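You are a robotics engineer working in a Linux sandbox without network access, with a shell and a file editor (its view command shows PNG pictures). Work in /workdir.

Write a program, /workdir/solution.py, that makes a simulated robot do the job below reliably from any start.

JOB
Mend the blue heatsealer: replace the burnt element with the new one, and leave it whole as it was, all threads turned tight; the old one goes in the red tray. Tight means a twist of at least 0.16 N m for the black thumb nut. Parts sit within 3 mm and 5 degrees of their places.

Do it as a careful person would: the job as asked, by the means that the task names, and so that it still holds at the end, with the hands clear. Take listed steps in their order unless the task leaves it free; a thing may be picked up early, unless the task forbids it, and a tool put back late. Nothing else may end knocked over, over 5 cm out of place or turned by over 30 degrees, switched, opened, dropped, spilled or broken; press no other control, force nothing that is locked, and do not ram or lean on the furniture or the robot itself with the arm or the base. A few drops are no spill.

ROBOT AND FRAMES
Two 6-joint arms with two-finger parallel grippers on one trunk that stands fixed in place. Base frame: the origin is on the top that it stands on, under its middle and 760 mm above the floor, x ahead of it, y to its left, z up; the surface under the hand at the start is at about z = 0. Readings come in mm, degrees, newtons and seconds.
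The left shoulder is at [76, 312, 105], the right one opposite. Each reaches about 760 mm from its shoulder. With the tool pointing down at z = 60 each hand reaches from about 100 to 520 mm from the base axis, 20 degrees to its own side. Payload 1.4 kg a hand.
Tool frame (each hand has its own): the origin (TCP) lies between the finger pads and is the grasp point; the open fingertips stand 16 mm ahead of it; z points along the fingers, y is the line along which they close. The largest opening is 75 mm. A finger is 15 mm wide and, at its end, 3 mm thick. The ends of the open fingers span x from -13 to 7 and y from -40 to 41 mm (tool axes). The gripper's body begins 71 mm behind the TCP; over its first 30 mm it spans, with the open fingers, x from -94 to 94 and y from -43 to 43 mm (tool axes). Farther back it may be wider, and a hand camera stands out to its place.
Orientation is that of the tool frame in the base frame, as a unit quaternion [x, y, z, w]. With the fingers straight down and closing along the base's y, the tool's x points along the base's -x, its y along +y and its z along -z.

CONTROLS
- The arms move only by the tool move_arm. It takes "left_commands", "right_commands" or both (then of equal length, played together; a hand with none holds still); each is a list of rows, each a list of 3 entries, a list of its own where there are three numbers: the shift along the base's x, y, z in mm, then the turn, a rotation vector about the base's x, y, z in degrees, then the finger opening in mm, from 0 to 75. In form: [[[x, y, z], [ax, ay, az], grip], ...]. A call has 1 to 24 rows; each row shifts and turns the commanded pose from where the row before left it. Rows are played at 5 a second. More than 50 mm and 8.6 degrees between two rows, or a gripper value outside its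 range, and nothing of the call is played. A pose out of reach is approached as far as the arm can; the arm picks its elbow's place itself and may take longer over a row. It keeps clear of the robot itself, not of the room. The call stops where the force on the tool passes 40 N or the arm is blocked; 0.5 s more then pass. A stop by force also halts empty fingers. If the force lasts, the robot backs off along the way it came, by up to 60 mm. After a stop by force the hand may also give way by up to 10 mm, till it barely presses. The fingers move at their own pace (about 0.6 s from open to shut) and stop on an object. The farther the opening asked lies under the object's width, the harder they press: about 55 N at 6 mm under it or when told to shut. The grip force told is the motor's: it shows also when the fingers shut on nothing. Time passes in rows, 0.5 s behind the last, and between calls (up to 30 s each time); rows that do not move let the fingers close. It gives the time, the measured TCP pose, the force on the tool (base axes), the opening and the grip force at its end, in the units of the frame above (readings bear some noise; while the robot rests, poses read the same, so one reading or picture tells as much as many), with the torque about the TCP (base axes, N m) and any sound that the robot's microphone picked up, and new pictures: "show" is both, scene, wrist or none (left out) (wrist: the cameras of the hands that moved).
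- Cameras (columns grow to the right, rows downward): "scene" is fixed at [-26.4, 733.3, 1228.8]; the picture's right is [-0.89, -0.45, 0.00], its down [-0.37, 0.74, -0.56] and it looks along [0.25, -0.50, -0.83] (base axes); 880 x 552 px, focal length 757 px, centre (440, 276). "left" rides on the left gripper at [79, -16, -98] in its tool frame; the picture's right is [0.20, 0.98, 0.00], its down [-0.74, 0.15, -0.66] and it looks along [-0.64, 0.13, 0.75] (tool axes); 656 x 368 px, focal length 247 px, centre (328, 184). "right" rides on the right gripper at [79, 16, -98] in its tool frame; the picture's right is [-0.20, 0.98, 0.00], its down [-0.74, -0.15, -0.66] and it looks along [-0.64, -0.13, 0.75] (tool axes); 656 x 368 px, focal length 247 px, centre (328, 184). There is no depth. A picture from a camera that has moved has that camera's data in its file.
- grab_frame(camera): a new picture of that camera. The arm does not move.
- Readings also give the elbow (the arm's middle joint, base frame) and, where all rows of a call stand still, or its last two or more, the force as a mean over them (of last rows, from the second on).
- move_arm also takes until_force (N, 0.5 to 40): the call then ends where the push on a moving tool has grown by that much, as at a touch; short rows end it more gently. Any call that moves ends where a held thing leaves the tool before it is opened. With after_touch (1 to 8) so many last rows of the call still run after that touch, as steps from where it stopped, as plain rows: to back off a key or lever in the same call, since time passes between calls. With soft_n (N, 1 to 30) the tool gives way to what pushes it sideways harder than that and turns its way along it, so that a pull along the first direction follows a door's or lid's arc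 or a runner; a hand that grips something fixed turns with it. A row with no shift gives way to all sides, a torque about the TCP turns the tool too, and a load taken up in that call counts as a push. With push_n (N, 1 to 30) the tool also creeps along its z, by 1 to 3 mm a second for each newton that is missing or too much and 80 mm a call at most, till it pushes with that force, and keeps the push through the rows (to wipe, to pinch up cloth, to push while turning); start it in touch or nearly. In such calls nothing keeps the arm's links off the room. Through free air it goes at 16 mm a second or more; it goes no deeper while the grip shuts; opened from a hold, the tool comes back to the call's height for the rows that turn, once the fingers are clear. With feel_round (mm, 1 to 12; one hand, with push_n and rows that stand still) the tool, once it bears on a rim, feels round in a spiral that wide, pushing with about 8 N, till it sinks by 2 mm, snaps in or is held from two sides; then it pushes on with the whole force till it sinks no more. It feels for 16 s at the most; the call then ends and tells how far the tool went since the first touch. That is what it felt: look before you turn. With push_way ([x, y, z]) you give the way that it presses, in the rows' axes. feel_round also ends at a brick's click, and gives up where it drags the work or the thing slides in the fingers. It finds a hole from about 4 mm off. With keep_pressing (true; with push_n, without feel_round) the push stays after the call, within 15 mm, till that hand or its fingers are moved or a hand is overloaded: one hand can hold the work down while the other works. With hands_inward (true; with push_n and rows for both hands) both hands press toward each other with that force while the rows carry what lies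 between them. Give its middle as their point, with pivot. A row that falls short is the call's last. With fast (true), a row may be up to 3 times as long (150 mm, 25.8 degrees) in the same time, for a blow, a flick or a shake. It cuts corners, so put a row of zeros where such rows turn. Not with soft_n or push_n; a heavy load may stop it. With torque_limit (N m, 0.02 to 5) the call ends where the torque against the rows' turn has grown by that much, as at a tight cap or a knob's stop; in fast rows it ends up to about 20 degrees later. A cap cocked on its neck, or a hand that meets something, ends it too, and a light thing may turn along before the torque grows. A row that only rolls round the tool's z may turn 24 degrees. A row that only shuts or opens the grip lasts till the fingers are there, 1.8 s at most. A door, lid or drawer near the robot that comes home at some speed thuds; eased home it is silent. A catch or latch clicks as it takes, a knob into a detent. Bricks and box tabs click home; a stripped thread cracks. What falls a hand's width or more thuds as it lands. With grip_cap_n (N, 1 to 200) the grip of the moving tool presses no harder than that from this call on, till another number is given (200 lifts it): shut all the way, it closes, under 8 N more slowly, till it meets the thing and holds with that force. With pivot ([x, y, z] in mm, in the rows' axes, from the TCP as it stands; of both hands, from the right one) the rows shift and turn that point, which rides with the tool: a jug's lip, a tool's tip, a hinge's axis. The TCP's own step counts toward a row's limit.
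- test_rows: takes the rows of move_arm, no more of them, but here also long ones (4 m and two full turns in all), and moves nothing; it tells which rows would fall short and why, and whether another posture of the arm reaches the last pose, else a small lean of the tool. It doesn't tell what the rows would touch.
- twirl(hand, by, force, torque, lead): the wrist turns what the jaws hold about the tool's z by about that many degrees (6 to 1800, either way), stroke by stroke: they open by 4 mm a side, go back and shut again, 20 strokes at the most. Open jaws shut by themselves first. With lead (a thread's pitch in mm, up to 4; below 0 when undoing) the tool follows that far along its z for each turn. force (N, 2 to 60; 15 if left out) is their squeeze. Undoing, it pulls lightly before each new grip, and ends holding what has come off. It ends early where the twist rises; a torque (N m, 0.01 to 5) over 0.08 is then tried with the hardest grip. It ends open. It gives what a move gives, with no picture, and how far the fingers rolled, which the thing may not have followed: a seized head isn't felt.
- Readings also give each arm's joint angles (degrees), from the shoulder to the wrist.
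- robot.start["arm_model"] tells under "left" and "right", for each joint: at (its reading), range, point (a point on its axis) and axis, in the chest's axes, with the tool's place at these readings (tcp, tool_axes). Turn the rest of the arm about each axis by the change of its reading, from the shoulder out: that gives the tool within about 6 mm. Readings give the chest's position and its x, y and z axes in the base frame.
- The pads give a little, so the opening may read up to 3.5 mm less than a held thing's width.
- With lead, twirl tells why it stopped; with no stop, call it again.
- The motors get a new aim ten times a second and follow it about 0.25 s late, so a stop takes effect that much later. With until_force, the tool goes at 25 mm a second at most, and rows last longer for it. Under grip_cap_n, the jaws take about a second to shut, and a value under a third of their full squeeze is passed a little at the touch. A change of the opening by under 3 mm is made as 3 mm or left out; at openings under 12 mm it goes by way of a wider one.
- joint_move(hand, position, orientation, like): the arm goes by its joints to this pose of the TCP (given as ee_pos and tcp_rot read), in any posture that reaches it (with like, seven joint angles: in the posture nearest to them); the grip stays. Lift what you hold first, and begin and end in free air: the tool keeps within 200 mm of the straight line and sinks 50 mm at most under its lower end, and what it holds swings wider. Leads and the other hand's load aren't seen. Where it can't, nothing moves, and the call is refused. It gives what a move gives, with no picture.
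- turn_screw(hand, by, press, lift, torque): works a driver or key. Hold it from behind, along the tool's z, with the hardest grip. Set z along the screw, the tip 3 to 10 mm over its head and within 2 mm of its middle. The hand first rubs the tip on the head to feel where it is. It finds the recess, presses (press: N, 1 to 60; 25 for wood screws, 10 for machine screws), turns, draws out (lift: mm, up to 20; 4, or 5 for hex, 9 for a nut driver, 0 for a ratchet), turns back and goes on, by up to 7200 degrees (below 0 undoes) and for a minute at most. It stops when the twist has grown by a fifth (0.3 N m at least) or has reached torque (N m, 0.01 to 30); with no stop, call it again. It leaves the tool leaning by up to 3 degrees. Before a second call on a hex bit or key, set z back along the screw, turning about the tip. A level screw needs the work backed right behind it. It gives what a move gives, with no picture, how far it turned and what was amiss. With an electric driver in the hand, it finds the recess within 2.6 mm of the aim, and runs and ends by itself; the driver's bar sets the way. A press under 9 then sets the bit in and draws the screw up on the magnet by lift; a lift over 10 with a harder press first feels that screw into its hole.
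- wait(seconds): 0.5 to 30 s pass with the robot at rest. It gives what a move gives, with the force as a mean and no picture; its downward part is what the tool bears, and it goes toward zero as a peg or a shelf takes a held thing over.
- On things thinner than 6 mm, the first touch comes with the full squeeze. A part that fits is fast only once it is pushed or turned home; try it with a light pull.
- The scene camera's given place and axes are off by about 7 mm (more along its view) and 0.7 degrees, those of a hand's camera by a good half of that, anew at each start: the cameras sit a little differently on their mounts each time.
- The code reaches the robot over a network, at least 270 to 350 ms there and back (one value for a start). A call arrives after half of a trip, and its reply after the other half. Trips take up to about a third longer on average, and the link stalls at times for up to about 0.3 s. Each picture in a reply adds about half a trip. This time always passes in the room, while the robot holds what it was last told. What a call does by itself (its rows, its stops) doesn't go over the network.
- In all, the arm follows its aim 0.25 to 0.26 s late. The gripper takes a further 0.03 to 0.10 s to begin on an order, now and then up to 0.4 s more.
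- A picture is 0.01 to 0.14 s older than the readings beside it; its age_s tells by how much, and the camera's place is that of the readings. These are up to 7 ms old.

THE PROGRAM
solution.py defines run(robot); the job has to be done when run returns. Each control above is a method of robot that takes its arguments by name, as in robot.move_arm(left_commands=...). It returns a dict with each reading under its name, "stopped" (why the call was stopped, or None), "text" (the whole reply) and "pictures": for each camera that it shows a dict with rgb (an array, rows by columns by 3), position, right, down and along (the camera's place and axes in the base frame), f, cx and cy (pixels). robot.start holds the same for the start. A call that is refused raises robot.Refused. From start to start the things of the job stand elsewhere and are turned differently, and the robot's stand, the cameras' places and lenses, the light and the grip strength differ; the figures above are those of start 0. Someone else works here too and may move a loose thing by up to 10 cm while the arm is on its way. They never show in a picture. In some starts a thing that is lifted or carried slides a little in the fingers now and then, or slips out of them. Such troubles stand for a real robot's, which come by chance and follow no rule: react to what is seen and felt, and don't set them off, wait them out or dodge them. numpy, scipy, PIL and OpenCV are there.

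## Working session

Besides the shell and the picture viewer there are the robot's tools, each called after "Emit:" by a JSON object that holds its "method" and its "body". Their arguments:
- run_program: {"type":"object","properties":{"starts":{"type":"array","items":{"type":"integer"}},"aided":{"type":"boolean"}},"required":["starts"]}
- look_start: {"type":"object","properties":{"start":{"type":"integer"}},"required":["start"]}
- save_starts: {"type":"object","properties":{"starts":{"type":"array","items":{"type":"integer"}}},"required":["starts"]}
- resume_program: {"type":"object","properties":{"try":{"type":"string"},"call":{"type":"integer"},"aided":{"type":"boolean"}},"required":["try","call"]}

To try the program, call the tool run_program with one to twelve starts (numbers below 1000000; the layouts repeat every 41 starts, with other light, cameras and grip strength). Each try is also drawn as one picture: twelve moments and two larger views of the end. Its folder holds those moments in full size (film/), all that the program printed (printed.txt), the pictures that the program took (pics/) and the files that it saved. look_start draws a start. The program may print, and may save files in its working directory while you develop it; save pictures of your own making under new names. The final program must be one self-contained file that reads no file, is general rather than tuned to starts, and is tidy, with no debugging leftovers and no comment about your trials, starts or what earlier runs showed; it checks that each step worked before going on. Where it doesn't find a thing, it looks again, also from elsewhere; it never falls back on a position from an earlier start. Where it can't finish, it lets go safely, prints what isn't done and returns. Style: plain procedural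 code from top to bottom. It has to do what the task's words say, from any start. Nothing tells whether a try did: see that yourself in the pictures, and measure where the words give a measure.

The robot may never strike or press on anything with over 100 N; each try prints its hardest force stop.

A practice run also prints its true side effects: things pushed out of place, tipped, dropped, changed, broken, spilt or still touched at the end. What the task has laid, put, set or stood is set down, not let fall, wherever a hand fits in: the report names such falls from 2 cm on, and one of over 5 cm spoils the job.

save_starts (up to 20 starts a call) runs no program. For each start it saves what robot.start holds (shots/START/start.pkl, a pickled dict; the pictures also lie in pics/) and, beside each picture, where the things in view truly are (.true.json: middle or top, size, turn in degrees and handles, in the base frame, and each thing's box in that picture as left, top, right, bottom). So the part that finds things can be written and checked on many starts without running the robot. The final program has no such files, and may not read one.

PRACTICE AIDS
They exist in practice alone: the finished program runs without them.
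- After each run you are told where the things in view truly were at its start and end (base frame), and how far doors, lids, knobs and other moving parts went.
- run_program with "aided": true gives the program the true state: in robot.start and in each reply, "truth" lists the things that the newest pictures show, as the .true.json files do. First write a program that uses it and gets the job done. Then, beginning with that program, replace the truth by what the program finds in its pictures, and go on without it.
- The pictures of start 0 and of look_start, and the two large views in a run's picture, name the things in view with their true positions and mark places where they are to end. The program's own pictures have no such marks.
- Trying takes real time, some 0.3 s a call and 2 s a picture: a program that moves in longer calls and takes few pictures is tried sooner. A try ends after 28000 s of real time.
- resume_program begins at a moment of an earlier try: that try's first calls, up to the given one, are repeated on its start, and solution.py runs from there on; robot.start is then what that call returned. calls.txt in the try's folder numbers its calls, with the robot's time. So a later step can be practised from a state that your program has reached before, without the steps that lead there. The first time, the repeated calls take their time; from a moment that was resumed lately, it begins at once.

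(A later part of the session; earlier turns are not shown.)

```bash
cd /workdir && cat src/c_vision.py src/c_z_search.py
```

```text
# ---------------------------------------------------------------- edge matching

def project(view, points):
    local = (points - view["pose"][:3, 3]) @ view["pose"][:3, :3]
    return local[..., :2] / np.maximum(local[..., 2:], 1.0) * view["f"] + view["centre"]


def make_view(picture, camera_pose):
    rgb = picture["rgb"]
    image = np.sqrt(rgb.astype(np.float32) + 8) * 16
    return {"rgb": rgb, "image": cv2.GaussianBlur(image, (0, 0), 0.6), "pose": camera_pose, "f": picture["f"],
            "centre": np.array([picture["cx"], picture["cy"]]) - 0.5,
            "mask": np.zeros(rgb.shape[:2], bool), "maps": {}}


def edge_maps(view, blur):
    """Edge strength in eight directions, spread by blur pixels."""
    maps = view["maps"]
    if not maps:
        image = cv2.GaussianBlur(view["image"], (0, 0), 0.8)
        gx, gy = cv2.Sobel(image, -1, 1, 0) / 8, cv2.Sobel(image, -1, 0, 1) / 8
        xx, xy, yy = (gx * gx).sum(2), (gx * gy).sum(2), (gy * gy).sum(2)
        strength, angle = (xx + yy) / (xx + yy + 36) * ~view["mask"], 0.5 * np.arctan2(2 * xy, xx - yy)
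        maps[0] = [(strength * np.cos(angle - k * np.pi / 8) ** 8).astype(np.float32) for k in range(8)]
    if blur not in maps:
        maps[blur] = np.stack([cv2.GaussianBlur(m, (0, 0), blur) for m in maps[0]]) * np.sqrt(1 + blur ** 2 / 2)
    return maps[blur]


def outline(edges, T, eye):
    """The points and tangents of the edges of a shape at pose T, and which of them face the eye."""
    points, radius = apply(T, edges[:, :3]), edges[:, 12]
    tangents, n1, n2 = [edges[:, i:i + 3] @ T[:3, :3].T for i in (3, 6, 9)]
    sight = unit(eye - points)
    side = unit(np.cross(tangents, sight))
    side *= np.sign((side * (n1 + n2)).sum(1))[:, None]
    points = points + radius[:, None] * unit(side + sight * (radius / np.linalg.norm(eye - points, axis=1))[:, None])
    a, b = (n1 * unit(eye - points)).sum(1), (n2 * unit(eye - points)).sum(1)
    return points, tangents, np.where(radius > 0, a * b < 0, np.maximum(a, b) > 0.03)


def hidden(points, eye, items):
    behind = np.zeros(len(points), bool)
    for form, T in items:
        start = apply(inv(T), eye)
        ray = apply(inv(T), points) - start + 1e-9
        length = np.linalg.norm(ray, axis=1)
        for kind, low, high in form["solids"]:
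            a, b = (low - start) / ray, (high - start) / ray
            enter, leave = np.minimum(a, b).max(1), np.maximum(a, b).min(1)
            if kind == "cylinder":
                off, square = start[:2] - (low + high)[:2] / 2, (ray[:, :2] ** 2).sum(1)
                middle = -ray[:, :2] @ off / square
                half = np.sqrt(np.maximum(middle ** 2 - (off @ off - (high[0] - low[0]) ** 2 / 4) / square, 0))
                enter, leave = np.maximum(enter, middle - half), np.minimum(leave, middle + half)
            behind |= (np.minimum(leave, 1) - np.maximum(enter, 0)) * length > 0.5
    return behind


def in_picture(view, points):
    u = project(view, points)
    height, width = view["mask"].shape
    inside = (u > 3).all(-1) & (u < (width - 4, height - 4)).all(-1)
    inside &= (points - view["pose"][:3, 3]) @ view["pose"][:3, 2] > 15
    inside[inside] = ~view["mask"][u[inside][:, 1].astype(int), u[inside][:, 0].astype(int)]
    return inside


def fair_shares(slants):
    """Weights by which the few edges across a long thing count as much as the many along it."""
    lengthwise = np.abs(slants) > 0.95
    shares = 1 / np.maximum(np.where(lengthwise, lengthwise.sum(), (~lengthwise).sum()), 20)
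    return shares / shares.sum()


def visible_edges(view, items, others=()):
    """Points of the items' edges that the view should show, their normals in the picture and their weights."""
    eye = view["pose"][:3, 3]
    points, tangents, seen = map(np.concatenate, zip(*[outline(form["edges"], T, eye) for form, T in items]))
    seen &= in_picture(view, points)
    seen[seen] = ~hidden(points[seen], eye, list(items) + list(others))
    apart = np.unique(project(view, points[seen]) // 2 @ (1, 1000), return_index=True)[1]
    points, tangents = points[seen][apart], tangents[seen][apart]
    along = unit(project(view, points + 0.1 * tangents) - project(view, points))
    return points, np.c_[along[:, 1], -along[:, 0]], fair_shares(tangents @ items[0][1][:3, 0])


def pixel_rates(view, points, centre):
    """How the points move in the picture under a twist about centre."""
    R = view["pose"][:3, :3]
    local = (points - view["pose"][:3, 3]) @ R
    rates = np.zeros((len(points), 2, 3))
    rates[:, 0, 0] = rates[:, 1, 1] = 1 / local[:, 2]
    rates[:, :, 2] = -local[:, :2] / local[:, 2:] ** 2
    rates = view["f"] * rates @ R.T
    return np.concatenate([rates, np.radians(np.cross((points - centre)[:, None], rates))], 2)


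def rough_twist(view, points, normals, shares, centre, spread, rng):
    """Random search, from blurred to sharp, for the twist that lays the edges on the picture's."""
    way = np.round(np.arctan2(normals[:, 1], normals[:, 0]) * 8 / np.pi).astype(int) % 8
    u, rates = project(view, points).astype(np.float32), pixel_rates(view, points, centre).astype(np.float32)
    height, width = view["mask"].shape
    reach = np.sqrt(((rates * spread) ** 2).sum((1, 2)).mean())
    stiffness = np.einsum("nij,nik->jk", rates, rates) / len(points)
    trials = np.r_[np.zeros((1, 6)), rng.normal(size=(3000, 6)) * spread]
    for blur in np.repeat([b for b in (8, 5, 3, 2, 1.2, 0.8) if b <= max(reach / 3, 0.8)], 2):
        at = u + 0.5 + np.einsum("nij,mj->mni", rates, trials.astype(np.float32), optimize=True)
        x, y = np.clip(at[..., 0], 0, width - 1).astype(int), np.clip(at[..., 1], 0, height - 1).astype(int)
        score = edge_maps(view, blur)[way, y, x] @ (shares / shares.sum()) - 0.004 * ((trials / spread) ** 2).sum(1)
        best = trials[np.argsort(-score)[:60]]
        scatter = np.linalg.inv(stiffness / (blur / 2) ** 2 + np.diag(1 / (0.4 * spread) ** 2))
        trials = np.r_[best, np.repeat(best, 24, 0) + rng.multivariate_normal(np.zeros(6), scatter, 60 * 24)]
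    return best[0]


def profiles(image, u, normals, reach):
    """Differences across the edge at half-pixel steps along each normal."""
    steps = np.arange(-reach - 1, reach + 1.01, 0.5)
    along, total = np.c_[-normals[:, 1], normals[:, 0]], 0
    for k in (-1, 0, 1):
        at = (u[:, None] + steps[:, None] * normals[:, None] + k * along[:, None]).astype(np.float32)
        total = total + cv2.remap(image, at[..., 0], at[..., 1], cv2.INTER_LINEAR, borderMode=cv2.BORDER_REPLICATE)
    return (total[:, 2:] - total[:, :-2]) / 3, steps[2:-2]


def nearest_peaks(slopes, steps):
    """Offset and weight of the strong, near peak in each profile."""
    a, b, c = slopes[:, :-2], slopes[:, 1:-1], slopes[:, 2:]
    peak = (b >= a) & (b > c) & (b > 4)
    pick = np.arange(len(b)), (peak * np.sqrt(np.abs(b)) * np.exp(-1.4 * (steps / steps[-1]) ** 2)).argmax(1)
    a, b, c = a[pick], b[pick], c[pick]
    offsets = steps[pick[1]] + 0.25 * np.clip((a - c) / np.minimum(a - 2 * b + c, -1e-6), -1, 1)
    return offsets, peak[pick] * b * b / (b * b + 100)


def robust_step(rates, offsets, weights, x, spread, reach):
    step = np.zeros(len(x))
    for _ in range(4):
        weighted = rates.T * weights / (1 + ((offsets - rates @ step) / (0.22 * reach)) ** 2) ** 2
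        information = weighted @ rates + np.diag(1 / spread ** 2)
        step = np.linalg.solve(information, weighted @ offsets - x / spread ** 2)
    matched = (np.abs(offsets - rates @ step) < 1) & (weights > 0.2)
    return step, np.linalg.inv(information), matched


def fit(view, items, centre, spread, others=(), tries=1):
    """Move the items as one body, by about spread at most, so that their edges match the view.

    Gives the move, its twist and covariance, and the share and count of the edge points matched.
    """
    spread, rng = np.array(spread, float), np.random.default_rng(0)
    best = {"move": np.eye(4), "twist": np.zeros(6), "cov": np.diag(spread ** 2), "share": 0.0, "count": 0, "score": -9}
    for attempt in range(tries + 1):
        x = np.zeros(6)
        for stage in ("wide", "narrow")[:2 * (attempt > 0)] + (4, 3, 3, 2, 2, 2):
            points, normals, shares = visible_edges(view, [(form, twist(x, centre) @ T) for form, T in items], others)
            if len(points) < 12:
                break
            if isinstance(stage, str):
                some = rng.permutation(len(points))[:300]
                x = x + rough_twist(view, points[some], normals[some], shares[some], centre + x[:3],
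                                    spread if stage == "wide" else spread / 3, rng)
                continue
            slopes, steps = profiles(view["image"], project(view, points), normals, stage)
            offsets, weights = nearest_peaks(np.linalg.norm(slopes, axis=2), steps)
            rates = np.einsum("ni,nij->nj", normals, pixel_rates(view, points, centre + x[:3]))
            step, cov, matched = robust_step(rates, offsets, weights, x, spread, stage)
            x = x + step
        else:
            score = (matched * np.sqrt(weights)) @ shares - 0.003 * ((x / spread) ** 2).sum()
            if score > best["score"]:
                best = {"move": twist(x, centre), "twist": x, "cov": cov, "share": matched @ shares,
                        "count": int(matched.sum()), "score": score}
    return best


def mount_pose(hand, error):
    T = MOUNT @ twist(error, ORIGIN)
    return T if hand == "right" else np.diag([1.0, -1, 1, 1]) @ T @ np.diag([-1.0, 1, 1, 1])


def finger_mask(hand, view, mount, opening):
    half = opening / 2
    parts = (np.r_[FINGERS[0], [[-60, 0, -66], [6, -26, -72]]] - EY * half, np.r_[FINGERS[1], [[-60, 0, -66]]] + EY * half,
             np.array([[-50, -70, -62], [-50, 70, -62], [20, 70, -95], [20, -70, -95]]),
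             np.array([[-10, -27, -62], [-10, 45, -62], [10, 45, -80], [10, -27, -80]]) - EY * half)
    mask = np.zeros(view["mask"].shape, np.uint8)
    for corners in parts:
        u = project(dict(view, pose=mount), corners * (1, 1 if hand == "right" else -1, 1))
        cv2.fillPoly(mask, [np.round(u).astype(np.int32)], 1)
    return cv2.dilate(mask, np.ones((7, 7), np.uint8)) > 0


def fit_mount(hand, picture, opening):
    """Find how the camera sits on the hand from the outline of the dark fingers."""
    view = make_view(picture, MOUNT)
    light = view["image"].max(2)
    light = light if hand == "right" else light[:, ::-1].copy()
    rows = np.concatenate([line(a, b, EZ, EZ, step=2) for finger, s in zip(FINGERS, (-1, 1))
                           for a, b in zip(finger[:-1] + s * EY * opening / 2, finger[1:] + s * EY * opening / 2)])
    rows = rows[project(view, rows[:, :3])[:, 1] < 295]
    spread, error = np.array([2.3, 2.3, 4.6, 0.25, 0.25, 0.25]), np.zeros(6)

    def pixels(x, shift=0.0):
        return project(dict(view, pose=mount_pose("right", x)), rows[:, :3] + shift * rows[:, 3:6])

    for reach in (30, 24, 16, 10, 6, 4, 3, 2, 2):
        u = pixels(error)
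        normals = unit(pixels(error, 0.1) - u)[:, ::-1] * (1, -1)
        offsets, weights = nearest_peaks(*profiles(light, u, normals, reach))
        rates = np.stack([((pixels(error + 0.01 * e) - u) * normals).sum(1) / 0.01 for e in np.eye(6)], 1)
        step, _, matched = robust_step(rates, offsets, weights, error, 2 * spread, reach * (1 + (reach > 5)))
        error = error + step
    return mount_pose(hand, error), matched.mean()

def fit_part(view, name, T, spread, others=(), centre=ORIGIN, tries=1):
    """Match a part near pose T; spread and centre are in its own axes."""
    local = dict(view, pose=inv(T) @ view["pose"])
    found = fit(local, [(SHAPES[name], np.eye(4))], np.array(centre, float), spread,
                [(form, inv(T) @ at) for form, at in others], tries)
    return dict(found, pose=T @ found["move"])


# ---------------------------------------------------------------- searching a picture

def tint_maps(view):
    """How well each pixel has each tint, from -1 to 1, and 0 where the picture tells nothing."""
    maps = view["maps"]
    if "tints" not in maps:
        colour = cv2.GaussianBlur(view["rgb"].astype(np.float32) + 10, (0, 0), 0.7)
        colour /= np.median((colour / colour.mean(2, keepdims=True))[::4, ::4].reshape(-1, 3), 0)
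        r, g, b = colour.transpose(2, 0, 1)
        light = colour.mean(2) / np.median(colour.mean(2)[:len(r) * 3 // 5])
        cold = (b - r) / np.maximum(r, b)
        tints = {"blue": (cold - 0.17) / 0.12, "red": np.minimum((r - g) / r - 0.33, 0.2 - (g - b) / r) / 0.08,
                 "warm": np.minimum(-cold - 0.2, (g - b) / r - 0.1) / 0.08, "plain": (0.2 - np.abs(cold)) / 0.08,
                 "dark": (0.85 - light) / 0.2, "pale": np.minimum((light - 0.85) / 0.2, (0.2 - np.abs(cold)) / 0.08)}
        maps["tints"] = {tint: np.clip(value, -1, 1) * usable_pixels(view) for tint, value in tints.items()}
    return maps["tints"]


def usable_pixels(view):
    return np.pad(~view["mask"][2:-2, 2:-2], 2)


def pixels_of(view, local):
    height, width = view["mask"].shape
    u = local[..., :2] / np.maximum(local[..., 2:], 1) * view["f"] + view["centre"] + 0.5
    return np.clip(u[..., 1], 0, height - 1).astype(int), np.clip(u[..., 0], 0, width - 1).astype(int)


def tint_scores(view, form, guesses):
    seen_from = inv(view["pose"]) @ guesses
    turn, place = seen_from[:, :3, :3].transpose(0, 2, 1), seen_from[:, None, :3, 3]
    return np.mean([tint_maps(view)[tint][pixels_of(view, points @ turn + place)].mean(1)
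                    for tint, points in form["marks"].items()], 0)


def edge_scores(view, edges, guesses, blur):
    seen_from = (inv(view["pose"]) @ guesses).astype(np.float32)
    turn, place = seen_from[:, :3, :3].transpose(0, 2, 1), seen_from[:, None, :3, 3]
    rounded = edges[:, :3] + edges[:, 12:] * unit(edges[:, 6:9] + edges[:, 9:12])
    points, tangents, n1, n2 = [v.astype(np.float32) @ turn for v in (rounded, edges[:, 3:6], edges[:, 6:9], edges[:, 9:12])]
    points += place
    a, b = (n1 * points).sum(2), (n2 * points).sum(2)
    facing = np.where(edges[:, 12] > 0, a * b < 0, np.minimum(a, b) < 0)
    along = tangents[..., :2] * points[..., 2:] - points[..., :2] * tangents[..., 2:]
    way = np.round(np.arctan2(-along[..., 0], along[..., 1]) * 8 / np.pi).astype(int) % 8
    rows, columns = pixels_of(view, points)
    strength = (np.minimum(edge_maps(view, blur)[way, rows, columns], 0.7) - 0.2) * usable_pixels(view)[rows, columns]
    return (strength * facing).sum(1) / np.maximum(facing.sum(1), 1)


def search(view, form, guesses, slack):
    """The few poses that suit the picture best, climbing from the guesses; slack is a twist's size."""
    if len(guesses) < 200:
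        return []
    rng = np.random.default_rng(0)
    edges = form["edges"][~hidden(form["edges"][:, :3] + 0.6 * EZ, 2000 * EZ, form.get("covers", ()))]
    shares = fair_shares(edges[:, 3])
    edges = edges[rng.choice(len(edges), min(len(edges), 110), replace=False, p=shares)]
    grain = np.median(np.linalg.norm(guesses[:, :3, 3] - view["pose"][:3, 3], axis=1)) / view["f"]
    coarse = min((form["high"] - form["low"])[:2].mean() / grain / 6, 6)

    def scores(poses, blur):
        return edge_scores(view, edges, poses, blur) + 0.15 * tint_scores(view, form, poses)

    blurs = [blur for blur in (5, 3, 2, 1.2) if blur <= max(coarse, 1.2)]
    best = guesses[np.argsort(-scores(guesses, blurs[0]))[:160]]
    for blur in np.repeat(blurs, 3):
        steps = rng.normal(size=(len(best), 16, 6)) * slack * blur * grain * rng.random((len(best), 16, 1))
        steps[:, 0] = 0
        moves = np.tile(np.eye(4), (len(best), 16, 1, 1))
        moves[..., :3, 3] = steps[..., :3]
        moves[..., :3, :3] = Rotation.from_rotvec(steps[..., 3:].reshape(-1, 3), degrees=True).as_matrix().reshape(-1, 16, 3, 3)
        trials = best[:, None] @ moves
        score = scores(trials.reshape(-1, 4, 4), blur).reshape(-1, 16)
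        best = trials[np.arange(len(best)), score.argmax(1)][np.argsort(-score.max(1))]
    few = []
    for T in best:
        if len(few) < 6 and all(np.linalg.norm(gap(T, other) * (1, 1, 1, 0.3, 0.3, 0.3)) > 12 for other in few):
            few.append(T)
    return few


def scatter(view, near, reach, heights, yaws=(0, 360)):
    """Level poses at the given heights, spread over the part of a disc that the view shows."""
    rng = np.random.default_rng(0)
    radius, angle = reach * np.sqrt(rng.random(200000)), rng.uniform(0, 2 * np.pi, 200000)
    places = np.c_[near[0] + radius * np.cos(angle), near[1] + radius * np.sin(angle), rng.choice(heights, 200000)]
    places = places[in_picture(dict(view, mask=view["mask"] & False), places)][:40000]
    guesses = np.tile(np.eye(4), (len(places), 1, 1))
    guesses[:, :3, :3] = Rotation.from_rotvec(np.outer(rng.uniform(*yaws, len(places)), EZ), degrees=True).as_matrix()
    guesses[:, :3, 3] = places
    return guesses
```

```bash
cd /workdir && cat src/d_arm.py src/e_plan.py
```

```text
# ---------------------------------------------------------------- arms
# A hand's joints are kept as its readings give them. The true tool pose is the read one plus an
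# error that is learnt from the pictures as a Gaussian process over the joints.

JOINTS = [0, 1, 3, 4, 5, 6]
FRICTION_LAG = np.array([0.28, 0.72, 0.62, 0.35, 0.32, 0.42])
JOINT_PLAY, JOINT_ERROR, FOOT_ERROR = 0.15, 2.0, np.array([10, 10, 10, 1.2, 1.2, 1.2])
POSTURE = np.array([25.0, 25, 80, 70, 90, 0])
world = {}


def chain(arm, q):
    """The read tool pose at joints q, its rates by the joints, and a point on each joint's axis."""
    T, axes, points = pose(arm["chest"]), [], []
    for axis, point, turn in zip(arm["axes"], arm["points"], q - arm["zero"]):
        axes.append(T[:3, :3] @ axis)
        points.append(apply(T, point))
        T = T @ twist(np.r_[ORIGIN, axis * turn], point)
    T, axes, points = T @ arm["tool"], np.array(axes), np.array(points)
    return T, np.c_[np.radians(np.cross(axes, T[:3, 3] - points)), axes].T, points


def solve(arm, T, q):
    """Joints for a read pose, regardless of their limits; None where the arm is too short."""
    for _ in range(30):
        at, rates, _ = chain(arm, q)
        miss = gap(T, at)
        if np.abs(miss).max() < 0.005:
            return q
        step = np.linalg.solve(rates.T @ rates + 1e-4 * np.eye(6), rates.T @ miss)
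        q = q + step * min(1.0, 25 / np.abs(step).max())
    return None


def error_terms(arm, q, play):
    T, rates, _ = chain(arm, q)
    lever = np.radians(np.cross(np.eye(3), T[:3, 3] - arm["foot"])).T
    foot = np.block([[np.eye(3), lever], [np.zeros((3, 3)), np.eye(3)]]) * FOOT_ERROR
    tool = np.kron(np.diag([0.7, 0.3]), T[:3, :3])
    basis = np.c_[JOINT_ERROR * rates, foot, tool, 0.015 * rates * (q - POSTURE), 0.1 * rates * play]
    return {"q": q, "pose": T, "rates": rates, "basis": basis, "travel": arm["travel"] + np.abs(q - arm["q"])}


def error_kernel(a, b):
    joint = (0.12 ** 2 * np.exp(-((a["q"] - b["q"]) ** 2).sum() / 1800)
             + 0.08 ** 2 * np.exp(-np.abs(a["travel"] - b["travel"])))
    return a["basis"] @ b["basis"].T + (a["rates"] * joint) @ b["rates"].T


def arm_error(arm, q):
    terms = error_terms(arm, q, np.clip(arm["play"] + (q - arm["q"]) / JOINT_PLAY, -1, 1))
    return sum((error_kernel(terms, seen) @ seen["weight"] for seen in arm["seen"]), np.zeros(6)), terms


def true_pose(arm, q=None):
    error, terms = arm_error(arm, arm["q"] if q is None else q)
    return twist(error, terms["pose"][:3, 3]) @ terms["pose"]


def learn(arm, T, cov):
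    """Take in that the tool truly is at pose T now."""
    new = error_terms(arm, arm["q"], arm["play"])
    new.update(error=gap(T, new["pose"]), noise=cov + np.diag([0.1] * 3 + [0.05] * 3) ** 2)
    seen = arm["seen"] = arm["seen"][:8] + arm["seen"][8:][-40:] + [new]
    K = np.block([[error_kernel(a, b) + (a["noise"] if a is b else 0) for b in seen] for a in seen])
    arm["inverse"] = np.linalg.inv(K)
    for one, weight in zip(seen, (arm["inverse"] @ np.concatenate([s["error"] for s in seen])).reshape(-1, 6)):
        one["weight"] = weight


def doubt(arm):
    """Standard deviations of the tool's true pose."""
    terms = error_terms(arm, arm["q"], arm["play"])
    known = np.hstack([np.zeros((6, 0))] + [error_kernel(terms, seen) for seen in arm["seen"]])
    return np.sqrt(np.diag(error_kernel(terms, terms) - known @ arm["inverse"] @ known.T))


def bearing(arm, point):
    return np.degrees(np.arctan2(point[1] - arm["foot"][1], point[0] - arm["foot"][0]))


def joints_for(arm, T, margin=1.5, rounds=3):
    """Joint readings at which the tool truly is at pose T; None if that is out of reach."""
    way = bearing(arm, T[:3, 3])
    q = solve(arm, T, np.r_[way, POSTURE[1:5], wrap(way + 180 - yaw_of(T))])
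    for _ in range(rounds):
        if q is None:
            return None
        error = arm_error(arm, q)[0]
        q = solve(arm, pose(T[:3, 3] - error[:3], rot(-error[3:]) @ T[:3, :3]), q)
    if q is None or (q < arm["range"][:, 0] + margin).any() or (q > arm["range"][:, 1] - margin).any():
        return None
    return q


def take_readings(reply):
    for arm in world["arms"].values():
        hand = arm["hand"]
        T = pose(reply[hand + "_ee_pos"], Rotation.from_quat(reply[hand + "_tcp_rot"]).as_matrix())
        q = solve(arm, T, np.array(reply[hand + "_joint angles"])[JOINTS])
        step = q - arm.get("q", q)
        arm.update(q=q, opening=reply[hand + "_opening"], force=np.array(reply[hand + "_contact_force"]),
                   torque=np.array(reply[hand + "_torque"]), squeeze=reply[hand + "_grip_force"],
                   play=np.clip(arm["play"] + step / JOINT_PLAY, -1, 1), travel=arm["travel"] + np.abs(step))


def set_up(robot):
    world.clear()
    world.update(robot=robot, arms={}, poses={}, near={}, fallen=set(), refuted=[], fixtures=[], turns={}, busy=None,
                 fitted=["burnt element", "cover", "frame", "end nut", "hinge nut"])
    for hand in ("left", "right"):
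        model, chest = robot.start["arm_model"][hand], np.array(robot.start["chest position"])
        axes, points = unit(np.array(model["axis"])[JOINTS]), np.array(model["point"])[JOINTS]
        tool = pose(model["tcp"], Rotation.from_matrix(np.array(model["tool_axes"]).T).as_matrix())
        world["arms"][hand] = {
            "hand": hand, "chest": chest, "axes": axes, "points": points, "tool": tool, "foot": chest + points[0],
            "zero": np.array(model["at"])[JOINTS], "range": np.array(model["range"])[JOINTS], "seen": [],
            "play": np.zeros(6), "travel": np.zeros(6), "sag": np.zeros(6), "mount": mount_pose(hand, np.zeros(6)),
            "inverse": np.zeros((0, 0)), "grip": 75.0, "held": None, "hold": None}
    take_readings(robot.start)
    for arm in world["arms"].values():
        arm["command"] = arm["q"]


def send(arm, commands, grip=None, **options):
    """Play one row for each set of joint commands; grip is one opening or one for each row."""
    grips = np.broadcast_to(arm["grip"] if grip is None else grip, len(commands))
    commands = np.clip(commands, arm["range"][:, 0] + 0.6, arm["range"][:, 1] - 0.6)
    for first in range(0, len(commands), 24):
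        poses = [chain(arm, q)[0] for q in [arm["command"], *commands[first:first + 24]]]
        steps = [gap(b, a) for a, b in zip(poses, poses[1:])]
        rows = [[step[:3].tolist(), step[3:].tolist(), float(g)] for step, g in zip(steps, grips[first:])]
        reply = world["robot"].move_arm(**{arm["hand"] + "_commands": rows}, **options)
        take_readings(reply)
        arm.update(command=commands[first + len(rows) - 1], grip=rows[-1][2])
        if reply["stopped"] or "out of reach" in reply["text"]:
            arm["command"] = arm["q"]
        check_hold(arm, reply["stopped"] or "")
        if "out of reach" in reply["text"]:
            raise Trouble("the %s hand fell short" % arm["hand"])
        if reply["stopped"]:
            break
    return reply


def check_hold(arm, stop):
    name = arm["held"]
    if name:
        note(name, true_pose(arm) @ arm["hold"])
        if "left the tool" in stop or arm["opening"] < GRIPS[name][0] - 5:
            arm["held"] = None
            world["fallen"].add(name)
            forget(name)
            raise Trouble("the %s slipped out of the fingers" % name)


def lead(arm, stops, last, pace, turn):
    """Commands from last through the joint stops, leading by what friction holds each joint back."""
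    commands, lag = [], last - stops[0]
    for start, stop in zip(stops, stops[1:]):
        way = stop - start
        lag = np.where(np.abs(way) > 0.1, arm["sag"] + np.sign(way) * FRICTION_LAG * np.minimum(0.5 + np.abs(way), 0.9), lag)
        move = chain(arm, (start + stop) / 2)[1] @ (stop + lag - last)
        count = int(1 + max(np.linalg.norm(move[:3]) / pace, np.linalg.norm(move[3:]) / turn))
        commands += list(np.linspace(last, stop + lag, count + 1)[1:])
        last = commands[-1]
    return commands


def drive(arm, stops, pace=35.0, free=True, **options):
    """Go through the joint stops. A move through free air also shows how far the joints sag."""
    stops = [arm["q"], *stops]
    reply = send(arm, lead(arm, stops, arm["command"], pace, min(7.0, pace / 3)), **options)
    if reply["stopped"]:
        raise Trouble("the %s arm was stopped on its way" % arm["hand"])
    if free:
        moved = np.abs(stops[-1] - stops[-2]) > 1
        arm["sag"] = np.clip(arm["sag"] + 0.25 * moved * np.clip(stops[-1] - arm["q"], -1, 1), -1.5, 1.5)
    return reply


def hand_pose(place, heading, pitch=0.0):
    """Fingers down, the camera looking toward heading; pitch leans the fingers toward heading."""
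    return pose(place, rot(EZ * heading) @ rot(-EY * pitch) @ np.diag([-1.0, 1, -1]))


def reach(arm, T):
    q = joints_for(arm, T)
    if q is None:
        raise Trouble("the %s hand cannot reach where it has to" % arm["hand"])
    return q


def go(arm, *poses, **options):
    return drive(arm, [reach(arm, T) for T in poses], **options)


def settle(arm, T, within=0.5, height=1.0, points=ORIGIN[None], rounds=25):
    """Creep to pose T until the given points of the tool are within so many mm of their places."""
    for _ in range(rounds):
        miss = apply(true_pose(arm), points) - apply(T, points)
        if np.linalg.norm(miss[:, :2], axis=1).max() < within and np.abs(miss[:, 2]).max() < height:
            return True
        way, lag = reach(arm, T) - arm["q"], arm["command"] - arm["q"] - arm["sag"]
        slack = (np.abs(way) > 0.06) & (lag * np.sign(way) < 0.6 * FRICTION_LAG)
        lag = np.where(slack, 0.6 * FRICTION_LAG * np.sign(way), np.clip(lag, -2 * FRICTION_LAG, 2 * FRICTION_LAG))
        send(arm, [arm["q"] + arm["sag"] + lag + 0.7 * np.clip(way, -2, 2)])
    return False


def set_grip(arm, opening):
    return send(arm, [arm["command"]], opening)


def look(arm):
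    reply = send(arm, [arm["command"]], show="wrist")
    view = make_view(reply["pictures"][arm["hand"]], true_pose(arm) @ arm["mount"])
    view["mask"] = finger_mask(arm["hand"], view, arm["mount"], arm["opening"])
    return view


# ---------------------------------------------------------------- keeping clear

RAISED_ARM = pose((169.6, 0, 72), rot(-EY * 58))
SEALER_BULK = [(np.eye(4), solid) for solid in (
    box(161, 40, 0, DECK, 28), box(18, 31, 0, 102, 172), box(11, 6, 19, 42, -78, 46), box(2, 2, 0, 72, PIN_X),
    box(2, 2, 0, 72, -PIN_X), box(3, 3, 0, 78, STUD_X), box(3, 3, 0, 78, -STUD_X))]
SEALER_BULK += [(RAISED_ARM, solid) for solid in (
    box(151, 19, -12, 12, 151), box(93, 6, 0, 23, 179), box(45, 26, -31, -12, 272))]
LEAFLET = pose((0, -85, 0), rot(EX * 30)), box(280, 100, 0, 320, 20, -100)
ROBOT_BULK = [box(120, 55, 0, 1500, -65)] + [solid for s in (-1, 1) for solid in (
    box(48, 48, 0, 150, 70, s * 300), box(38, 100, 0, 6, 60, s * 300))]
FINGER_BALLS = 14


def room_at(points, skip=()):
    """The distance from each point to the nearest known thing, but for those named in skip."""
    poses = world["poses"]
    bulk = [(np.eye(4), solid) for solid in ROBOT_BULK] + [(T, solid) for name, T, solid in world["fixtures"] if name not in skip]
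    for name in all_but(*skip):
        form = SHAPES[name]
        if name == "sealer":
            bulk += [(poses[name] @ T, solid) for T, solid in SEALER_BULK + [LEAFLET] * ("leaflet" not in skip)]
        else:
            bulk += [(poses[name], solid) for solid in (form["solids"] if name == "tray" else [("box", form["low"], form["high"])])]
    room = points[..., 2] + 1000 * ("table" in skip)
    rows = points.reshape(-1, 3).T.astype(np.float32)
    for T, (_, low, high) in bulk:
        T = inv(T @ pose((low + high) / 2)).astype(np.float32)
        beyond = np.abs(T[:3, :3] @ rows + T[:3, 3:]) - np.float32((high - low) / 2)[:, None]
        distance = np.sqrt((np.maximum(beyond, 0) ** 2).sum(0)) + np.minimum(beyond.max(0), 0)
        room = np.minimum(room, distance.reshape(room.shape))
    return room


def hand_balls(hand, opening):
    """Balls (x, y, z, radius) in the tool frame that cover the gripper and its camera."""
    half = opening / 2
    balls = [(x, s * (half + y), z, r) for s in (-1, 1) for x, y, z, r in
             ((0, 2, 9, 7), (-3, 5, -10, 12), (-12, 9, -32, 17), (-36, 10, -46, 17), (-5, 12, -62, 17),
              (-42, 12, -64, 17), (-78, 12, -66, 16))]
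    balls += [(x, y, -85, 17) for x in (-80, -44, -8) for y in (-29, 0, 29)]
    balls += [(-44, 0, z, 31) for z in (-115, -145, -175)] + [(25, 8, -100, 10), (55, 13, -103, 10), (86, 17, -106, 19)]
    return np.array(balls, float) * (1, 1 if hand == "right" else -1, 1, 1)


def arm_balls(arm, Q, opening):
    """Centres and radii of balls that cover the arm from its fingers back, for each row of joints in Q."""
    weights = sum((seen["basis"][:, :12].T @ seen["weight"] for seen in arm["seen"]), np.zeros(12))
    T, links = twist(weights[6:] * FOOT_ERROR, arm["foot"]) @ pose(arm["chest"]), []
    for axis, point, turns in zip(arm["axes"], arm["points"], (Q + JOINT_ERROR * weights[:6] - arm["zero"]).T):
        step = np.tile(np.eye(4), (len(Q), 1, 1))
        step[:, :3, :3] = Rotation.from_rotvec(np.outer(turns, axis), degrees=True).as_matrix()
        step[:, :3, 3] = point - step[:, :3, :3] @ point
        T = T @ step
        links.append(T)
    _, shoulder, elbow, wrist, motor, roll = arm["points"]
    bend = elbow + 60 * rot(-76 * arm["axes"][2]) @ unit(wrist - elbow)
    outward = arm["axes"][4] * np.sign((motor - roll) @ arm["axes"][4])
    hand = hand_balls(arm["hand"], opening)
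    covers = ((5, apply(arm["tool"], hand[:, :3]), hand[:, 3]),
              (3, [motor, motor + 35 * outward], [34, 34]),
              (2, np.linspace(bend, wrist, 8), [42] + [33] * 6 + [42]),
              (1, np.linspace(shoulder, elbow, 4)[2:], [36, 50]))
    centres = [np.einsum("mij,nj->mni", links[link][:, :3], np.c_[points, np.ones(len(points))]) for link, points, _ in covers]
    return np.concatenate(centres, 1).astype(np.float32), np.concatenate([radii for _, _, radii in covers])


def clearances(arm, Q, opening=None, skip=()):
    """For each row of joints, the room between each ball of the arm and the nearest obstacle."""
    centres, radii = arm_balls(arm, Q, opening or arm["opening"])
    other = world["arms"]["left" if arm["hand"] == "right" else "right"]
    far, sizes = arm_balls(other, other["q"][None], other["opening"])
    room = (cdist(centres.reshape(-1, 3), far[0]) - sizes).min(1).reshape(len(Q), -1)
    return np.minimum(room, room_at(centres, [arm["held"], *skip])) - radii


def usable(arm, tools, opening, skip=(), least=(-2, 6)):
    """Whether the hand can take these poses, with the least room at its fingers and elsewhere."""
    stops = []
    for T in tools:
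        stops.append(joints_for(arm, T, 3))
        if stops[-1] is None:
            return False
    room = clearances(arm, np.array(stops), opening, skip)
    return room[:, :FINGER_BALLS].min() > least[0] and room[:, FINGER_BALLS:].min() > least[1]


def path_costs(arm, knots, count):
    """Cost and least room of paths through joint knots: short and roomy is cheap."""
    share = (np.arange(count)[:, None] + 0.5) / count
    ways = np.diff(knots, axis=1)
    room = clearances(arm, (knots[:, :-1, None] + ways[:, :, None] * share).reshape(-1, 6))
    room = room.reshape(*ways.shape[:2], count, -1)
    lengths = np.linalg.norm(ways * (6, 6, 5, 3, 3, 2), axis=2)
    crowding = np.exp(-np.maximum(room, -30) / 7).sum(3).mean(2)
    return (lengths * (1 + 15 * crowding) + 0.002 * lengths ** 2).sum(1), room.min((1, 2, 3))


def plan(arm, goal):
    """Joint stops that lead to the goal with room to spare."""
    straight = np.linspace(arm["q"], goal, 5)
    ends = clearances(arm, straight[[0, -1]]).min()
    if path_costs(arm, straight[None], 16)[1][0] >= min(ends - 1, 30):
        return [goal]
    rng, found = np.random.default_rng(0), []
    for attempt in range(6):
        best = straight[None]
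        for scatter in np.geomspace(18 + 4 * attempt, 1.5, 12):
            knots = best[rng.integers(len(best), size=100)]
            shifts = rng.normal(size=(100, 3, 6)) * 0.6 + rng.normal(size=(100, 1, 6)) * 0.8
            knots[:, 1:-1] += scatter * shifts * (1, 1, 1, 1, 0.5, 2) * (rng.random((100, 1, 6)) < 0.6)
            knots[:, 1:-1] = np.clip(knots[:, 1:-1], arm["range"][:, 0] + 3, arm["range"][:, 1] - 3)
            knots[:, 1:-1, 4] = np.clip(knots[:, 1:-1, 4], 50, 130)
            knots = np.r_[best, knots]
            best = knots[np.argsort(path_costs(arm, knots, 7)[0])[:6]]
        cost, room = path_costs(arm, best[:1], 40)
        if room[0] >= min(ends - 2, 12):
            found.append((cost[0], best[0]))
            if len(found) == 2 or room[0] >= min(ends - 1, 25):
                break
    if not found:
        raise Trouble("the %s arm finds no free way" % arm["hand"])
    return list(min(found, key=lambda one: one[0])[1][1:])


def travel(arm, T, **options):
    drive(arm, plan(arm, reach(arm, T)), **options)


def low_way(arm, start, goal, detour):
    """Cost and poses of a way for the held part that runs as low as the things under it allow."""
    name, grip = arm["held"], inv(arm["hold"])
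    ways = [bearing(arm, (T @ grip)[:3, 3]) for T in (start, goal)]
    turn = wrap(yaw_of(goal) - ways[1]) - wrap(yaw_of(start) - ways[0]) + ways[1] - ways[0]
    length = np.linalg.norm((goal - start)[:2, 3]) + np.linalg.norm(detour) + abs(turn) * 1.5
    share = np.linspace(0, 1, int(length / 11) + 3)
    lean = rotvec(level(start)[:3, :3].T @ start[:3, :3])
    track = np.array([flat(*(start + s * (goal - start))[:2, 3] + np.sin(np.pi * s) * detour, 0, yaw_of(start) + s * turn)
                      @ pose(ORIGIN, rot(lean * (1 - s))) for s in share])
    hand = hand_balls(arm["hand"], arm["opening"])
    points, radii = np.r_[SHAPES[name]["skin"], apply(grip, hand[:, :3])], np.r_[0 * SHAPES[name]["skin"][:, 0], hand[:, 3]]
    heights = np.arange(0, 141, 4.0)
    spots = points @ track[:, :3, :3].transpose(0, 2, 1) + track[:, None, :3, 3]
    room = (room_at(spots[:, None] + heights[:, None, None] * EZ, [name]) - radii).min(2)
    room[0, heights < start[2, 3]] = room[-1, heights < goal[2, 3]] = -99
    rise = np.pad((room >= np.minimum(11, room.max(1) - 0.5)[:, None]).argmax(1), 1, "edge")
    rise = np.max([rise[:-2], rise[1:-1], rise[2:]], 0)
    tight = np.maximum(11 - room[np.arange(len(rise)), rise], 0)
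    cost = length + 0.15 * heights[rise].sum() + 10 * (tight ** 2).sum() + 5000 * (tight.max() > 8)
    return cost, [raised(T, height) for T, height in zip(track, heights[rise])]


def carry(arm, goal):
    """Carry the held part to a little above the goal."""
    start, grip = true_pose(arm) @ arm["hold"], inv(arm["hold"])
    detours = [np.zeros(2)] + [size * rot(EZ * angle)[:2, 0] for size in (45, 100) for angle in range(0, 360, 60)]
    for cost, way in sorted((low_way(arm, start, goal, detour) for detour in detours), key=lambda one: one[0]):
        stops = [joints_for(arm, T @ grip) for T in way]
        if cost < 5000 and all(q is not None for q in stops) and clearances(arm, np.array(stops)).min() > 2:
            return drive(arm, stops, pace=16)
    raise Trouble("there is no free way for the %s" % arm["held"])
```

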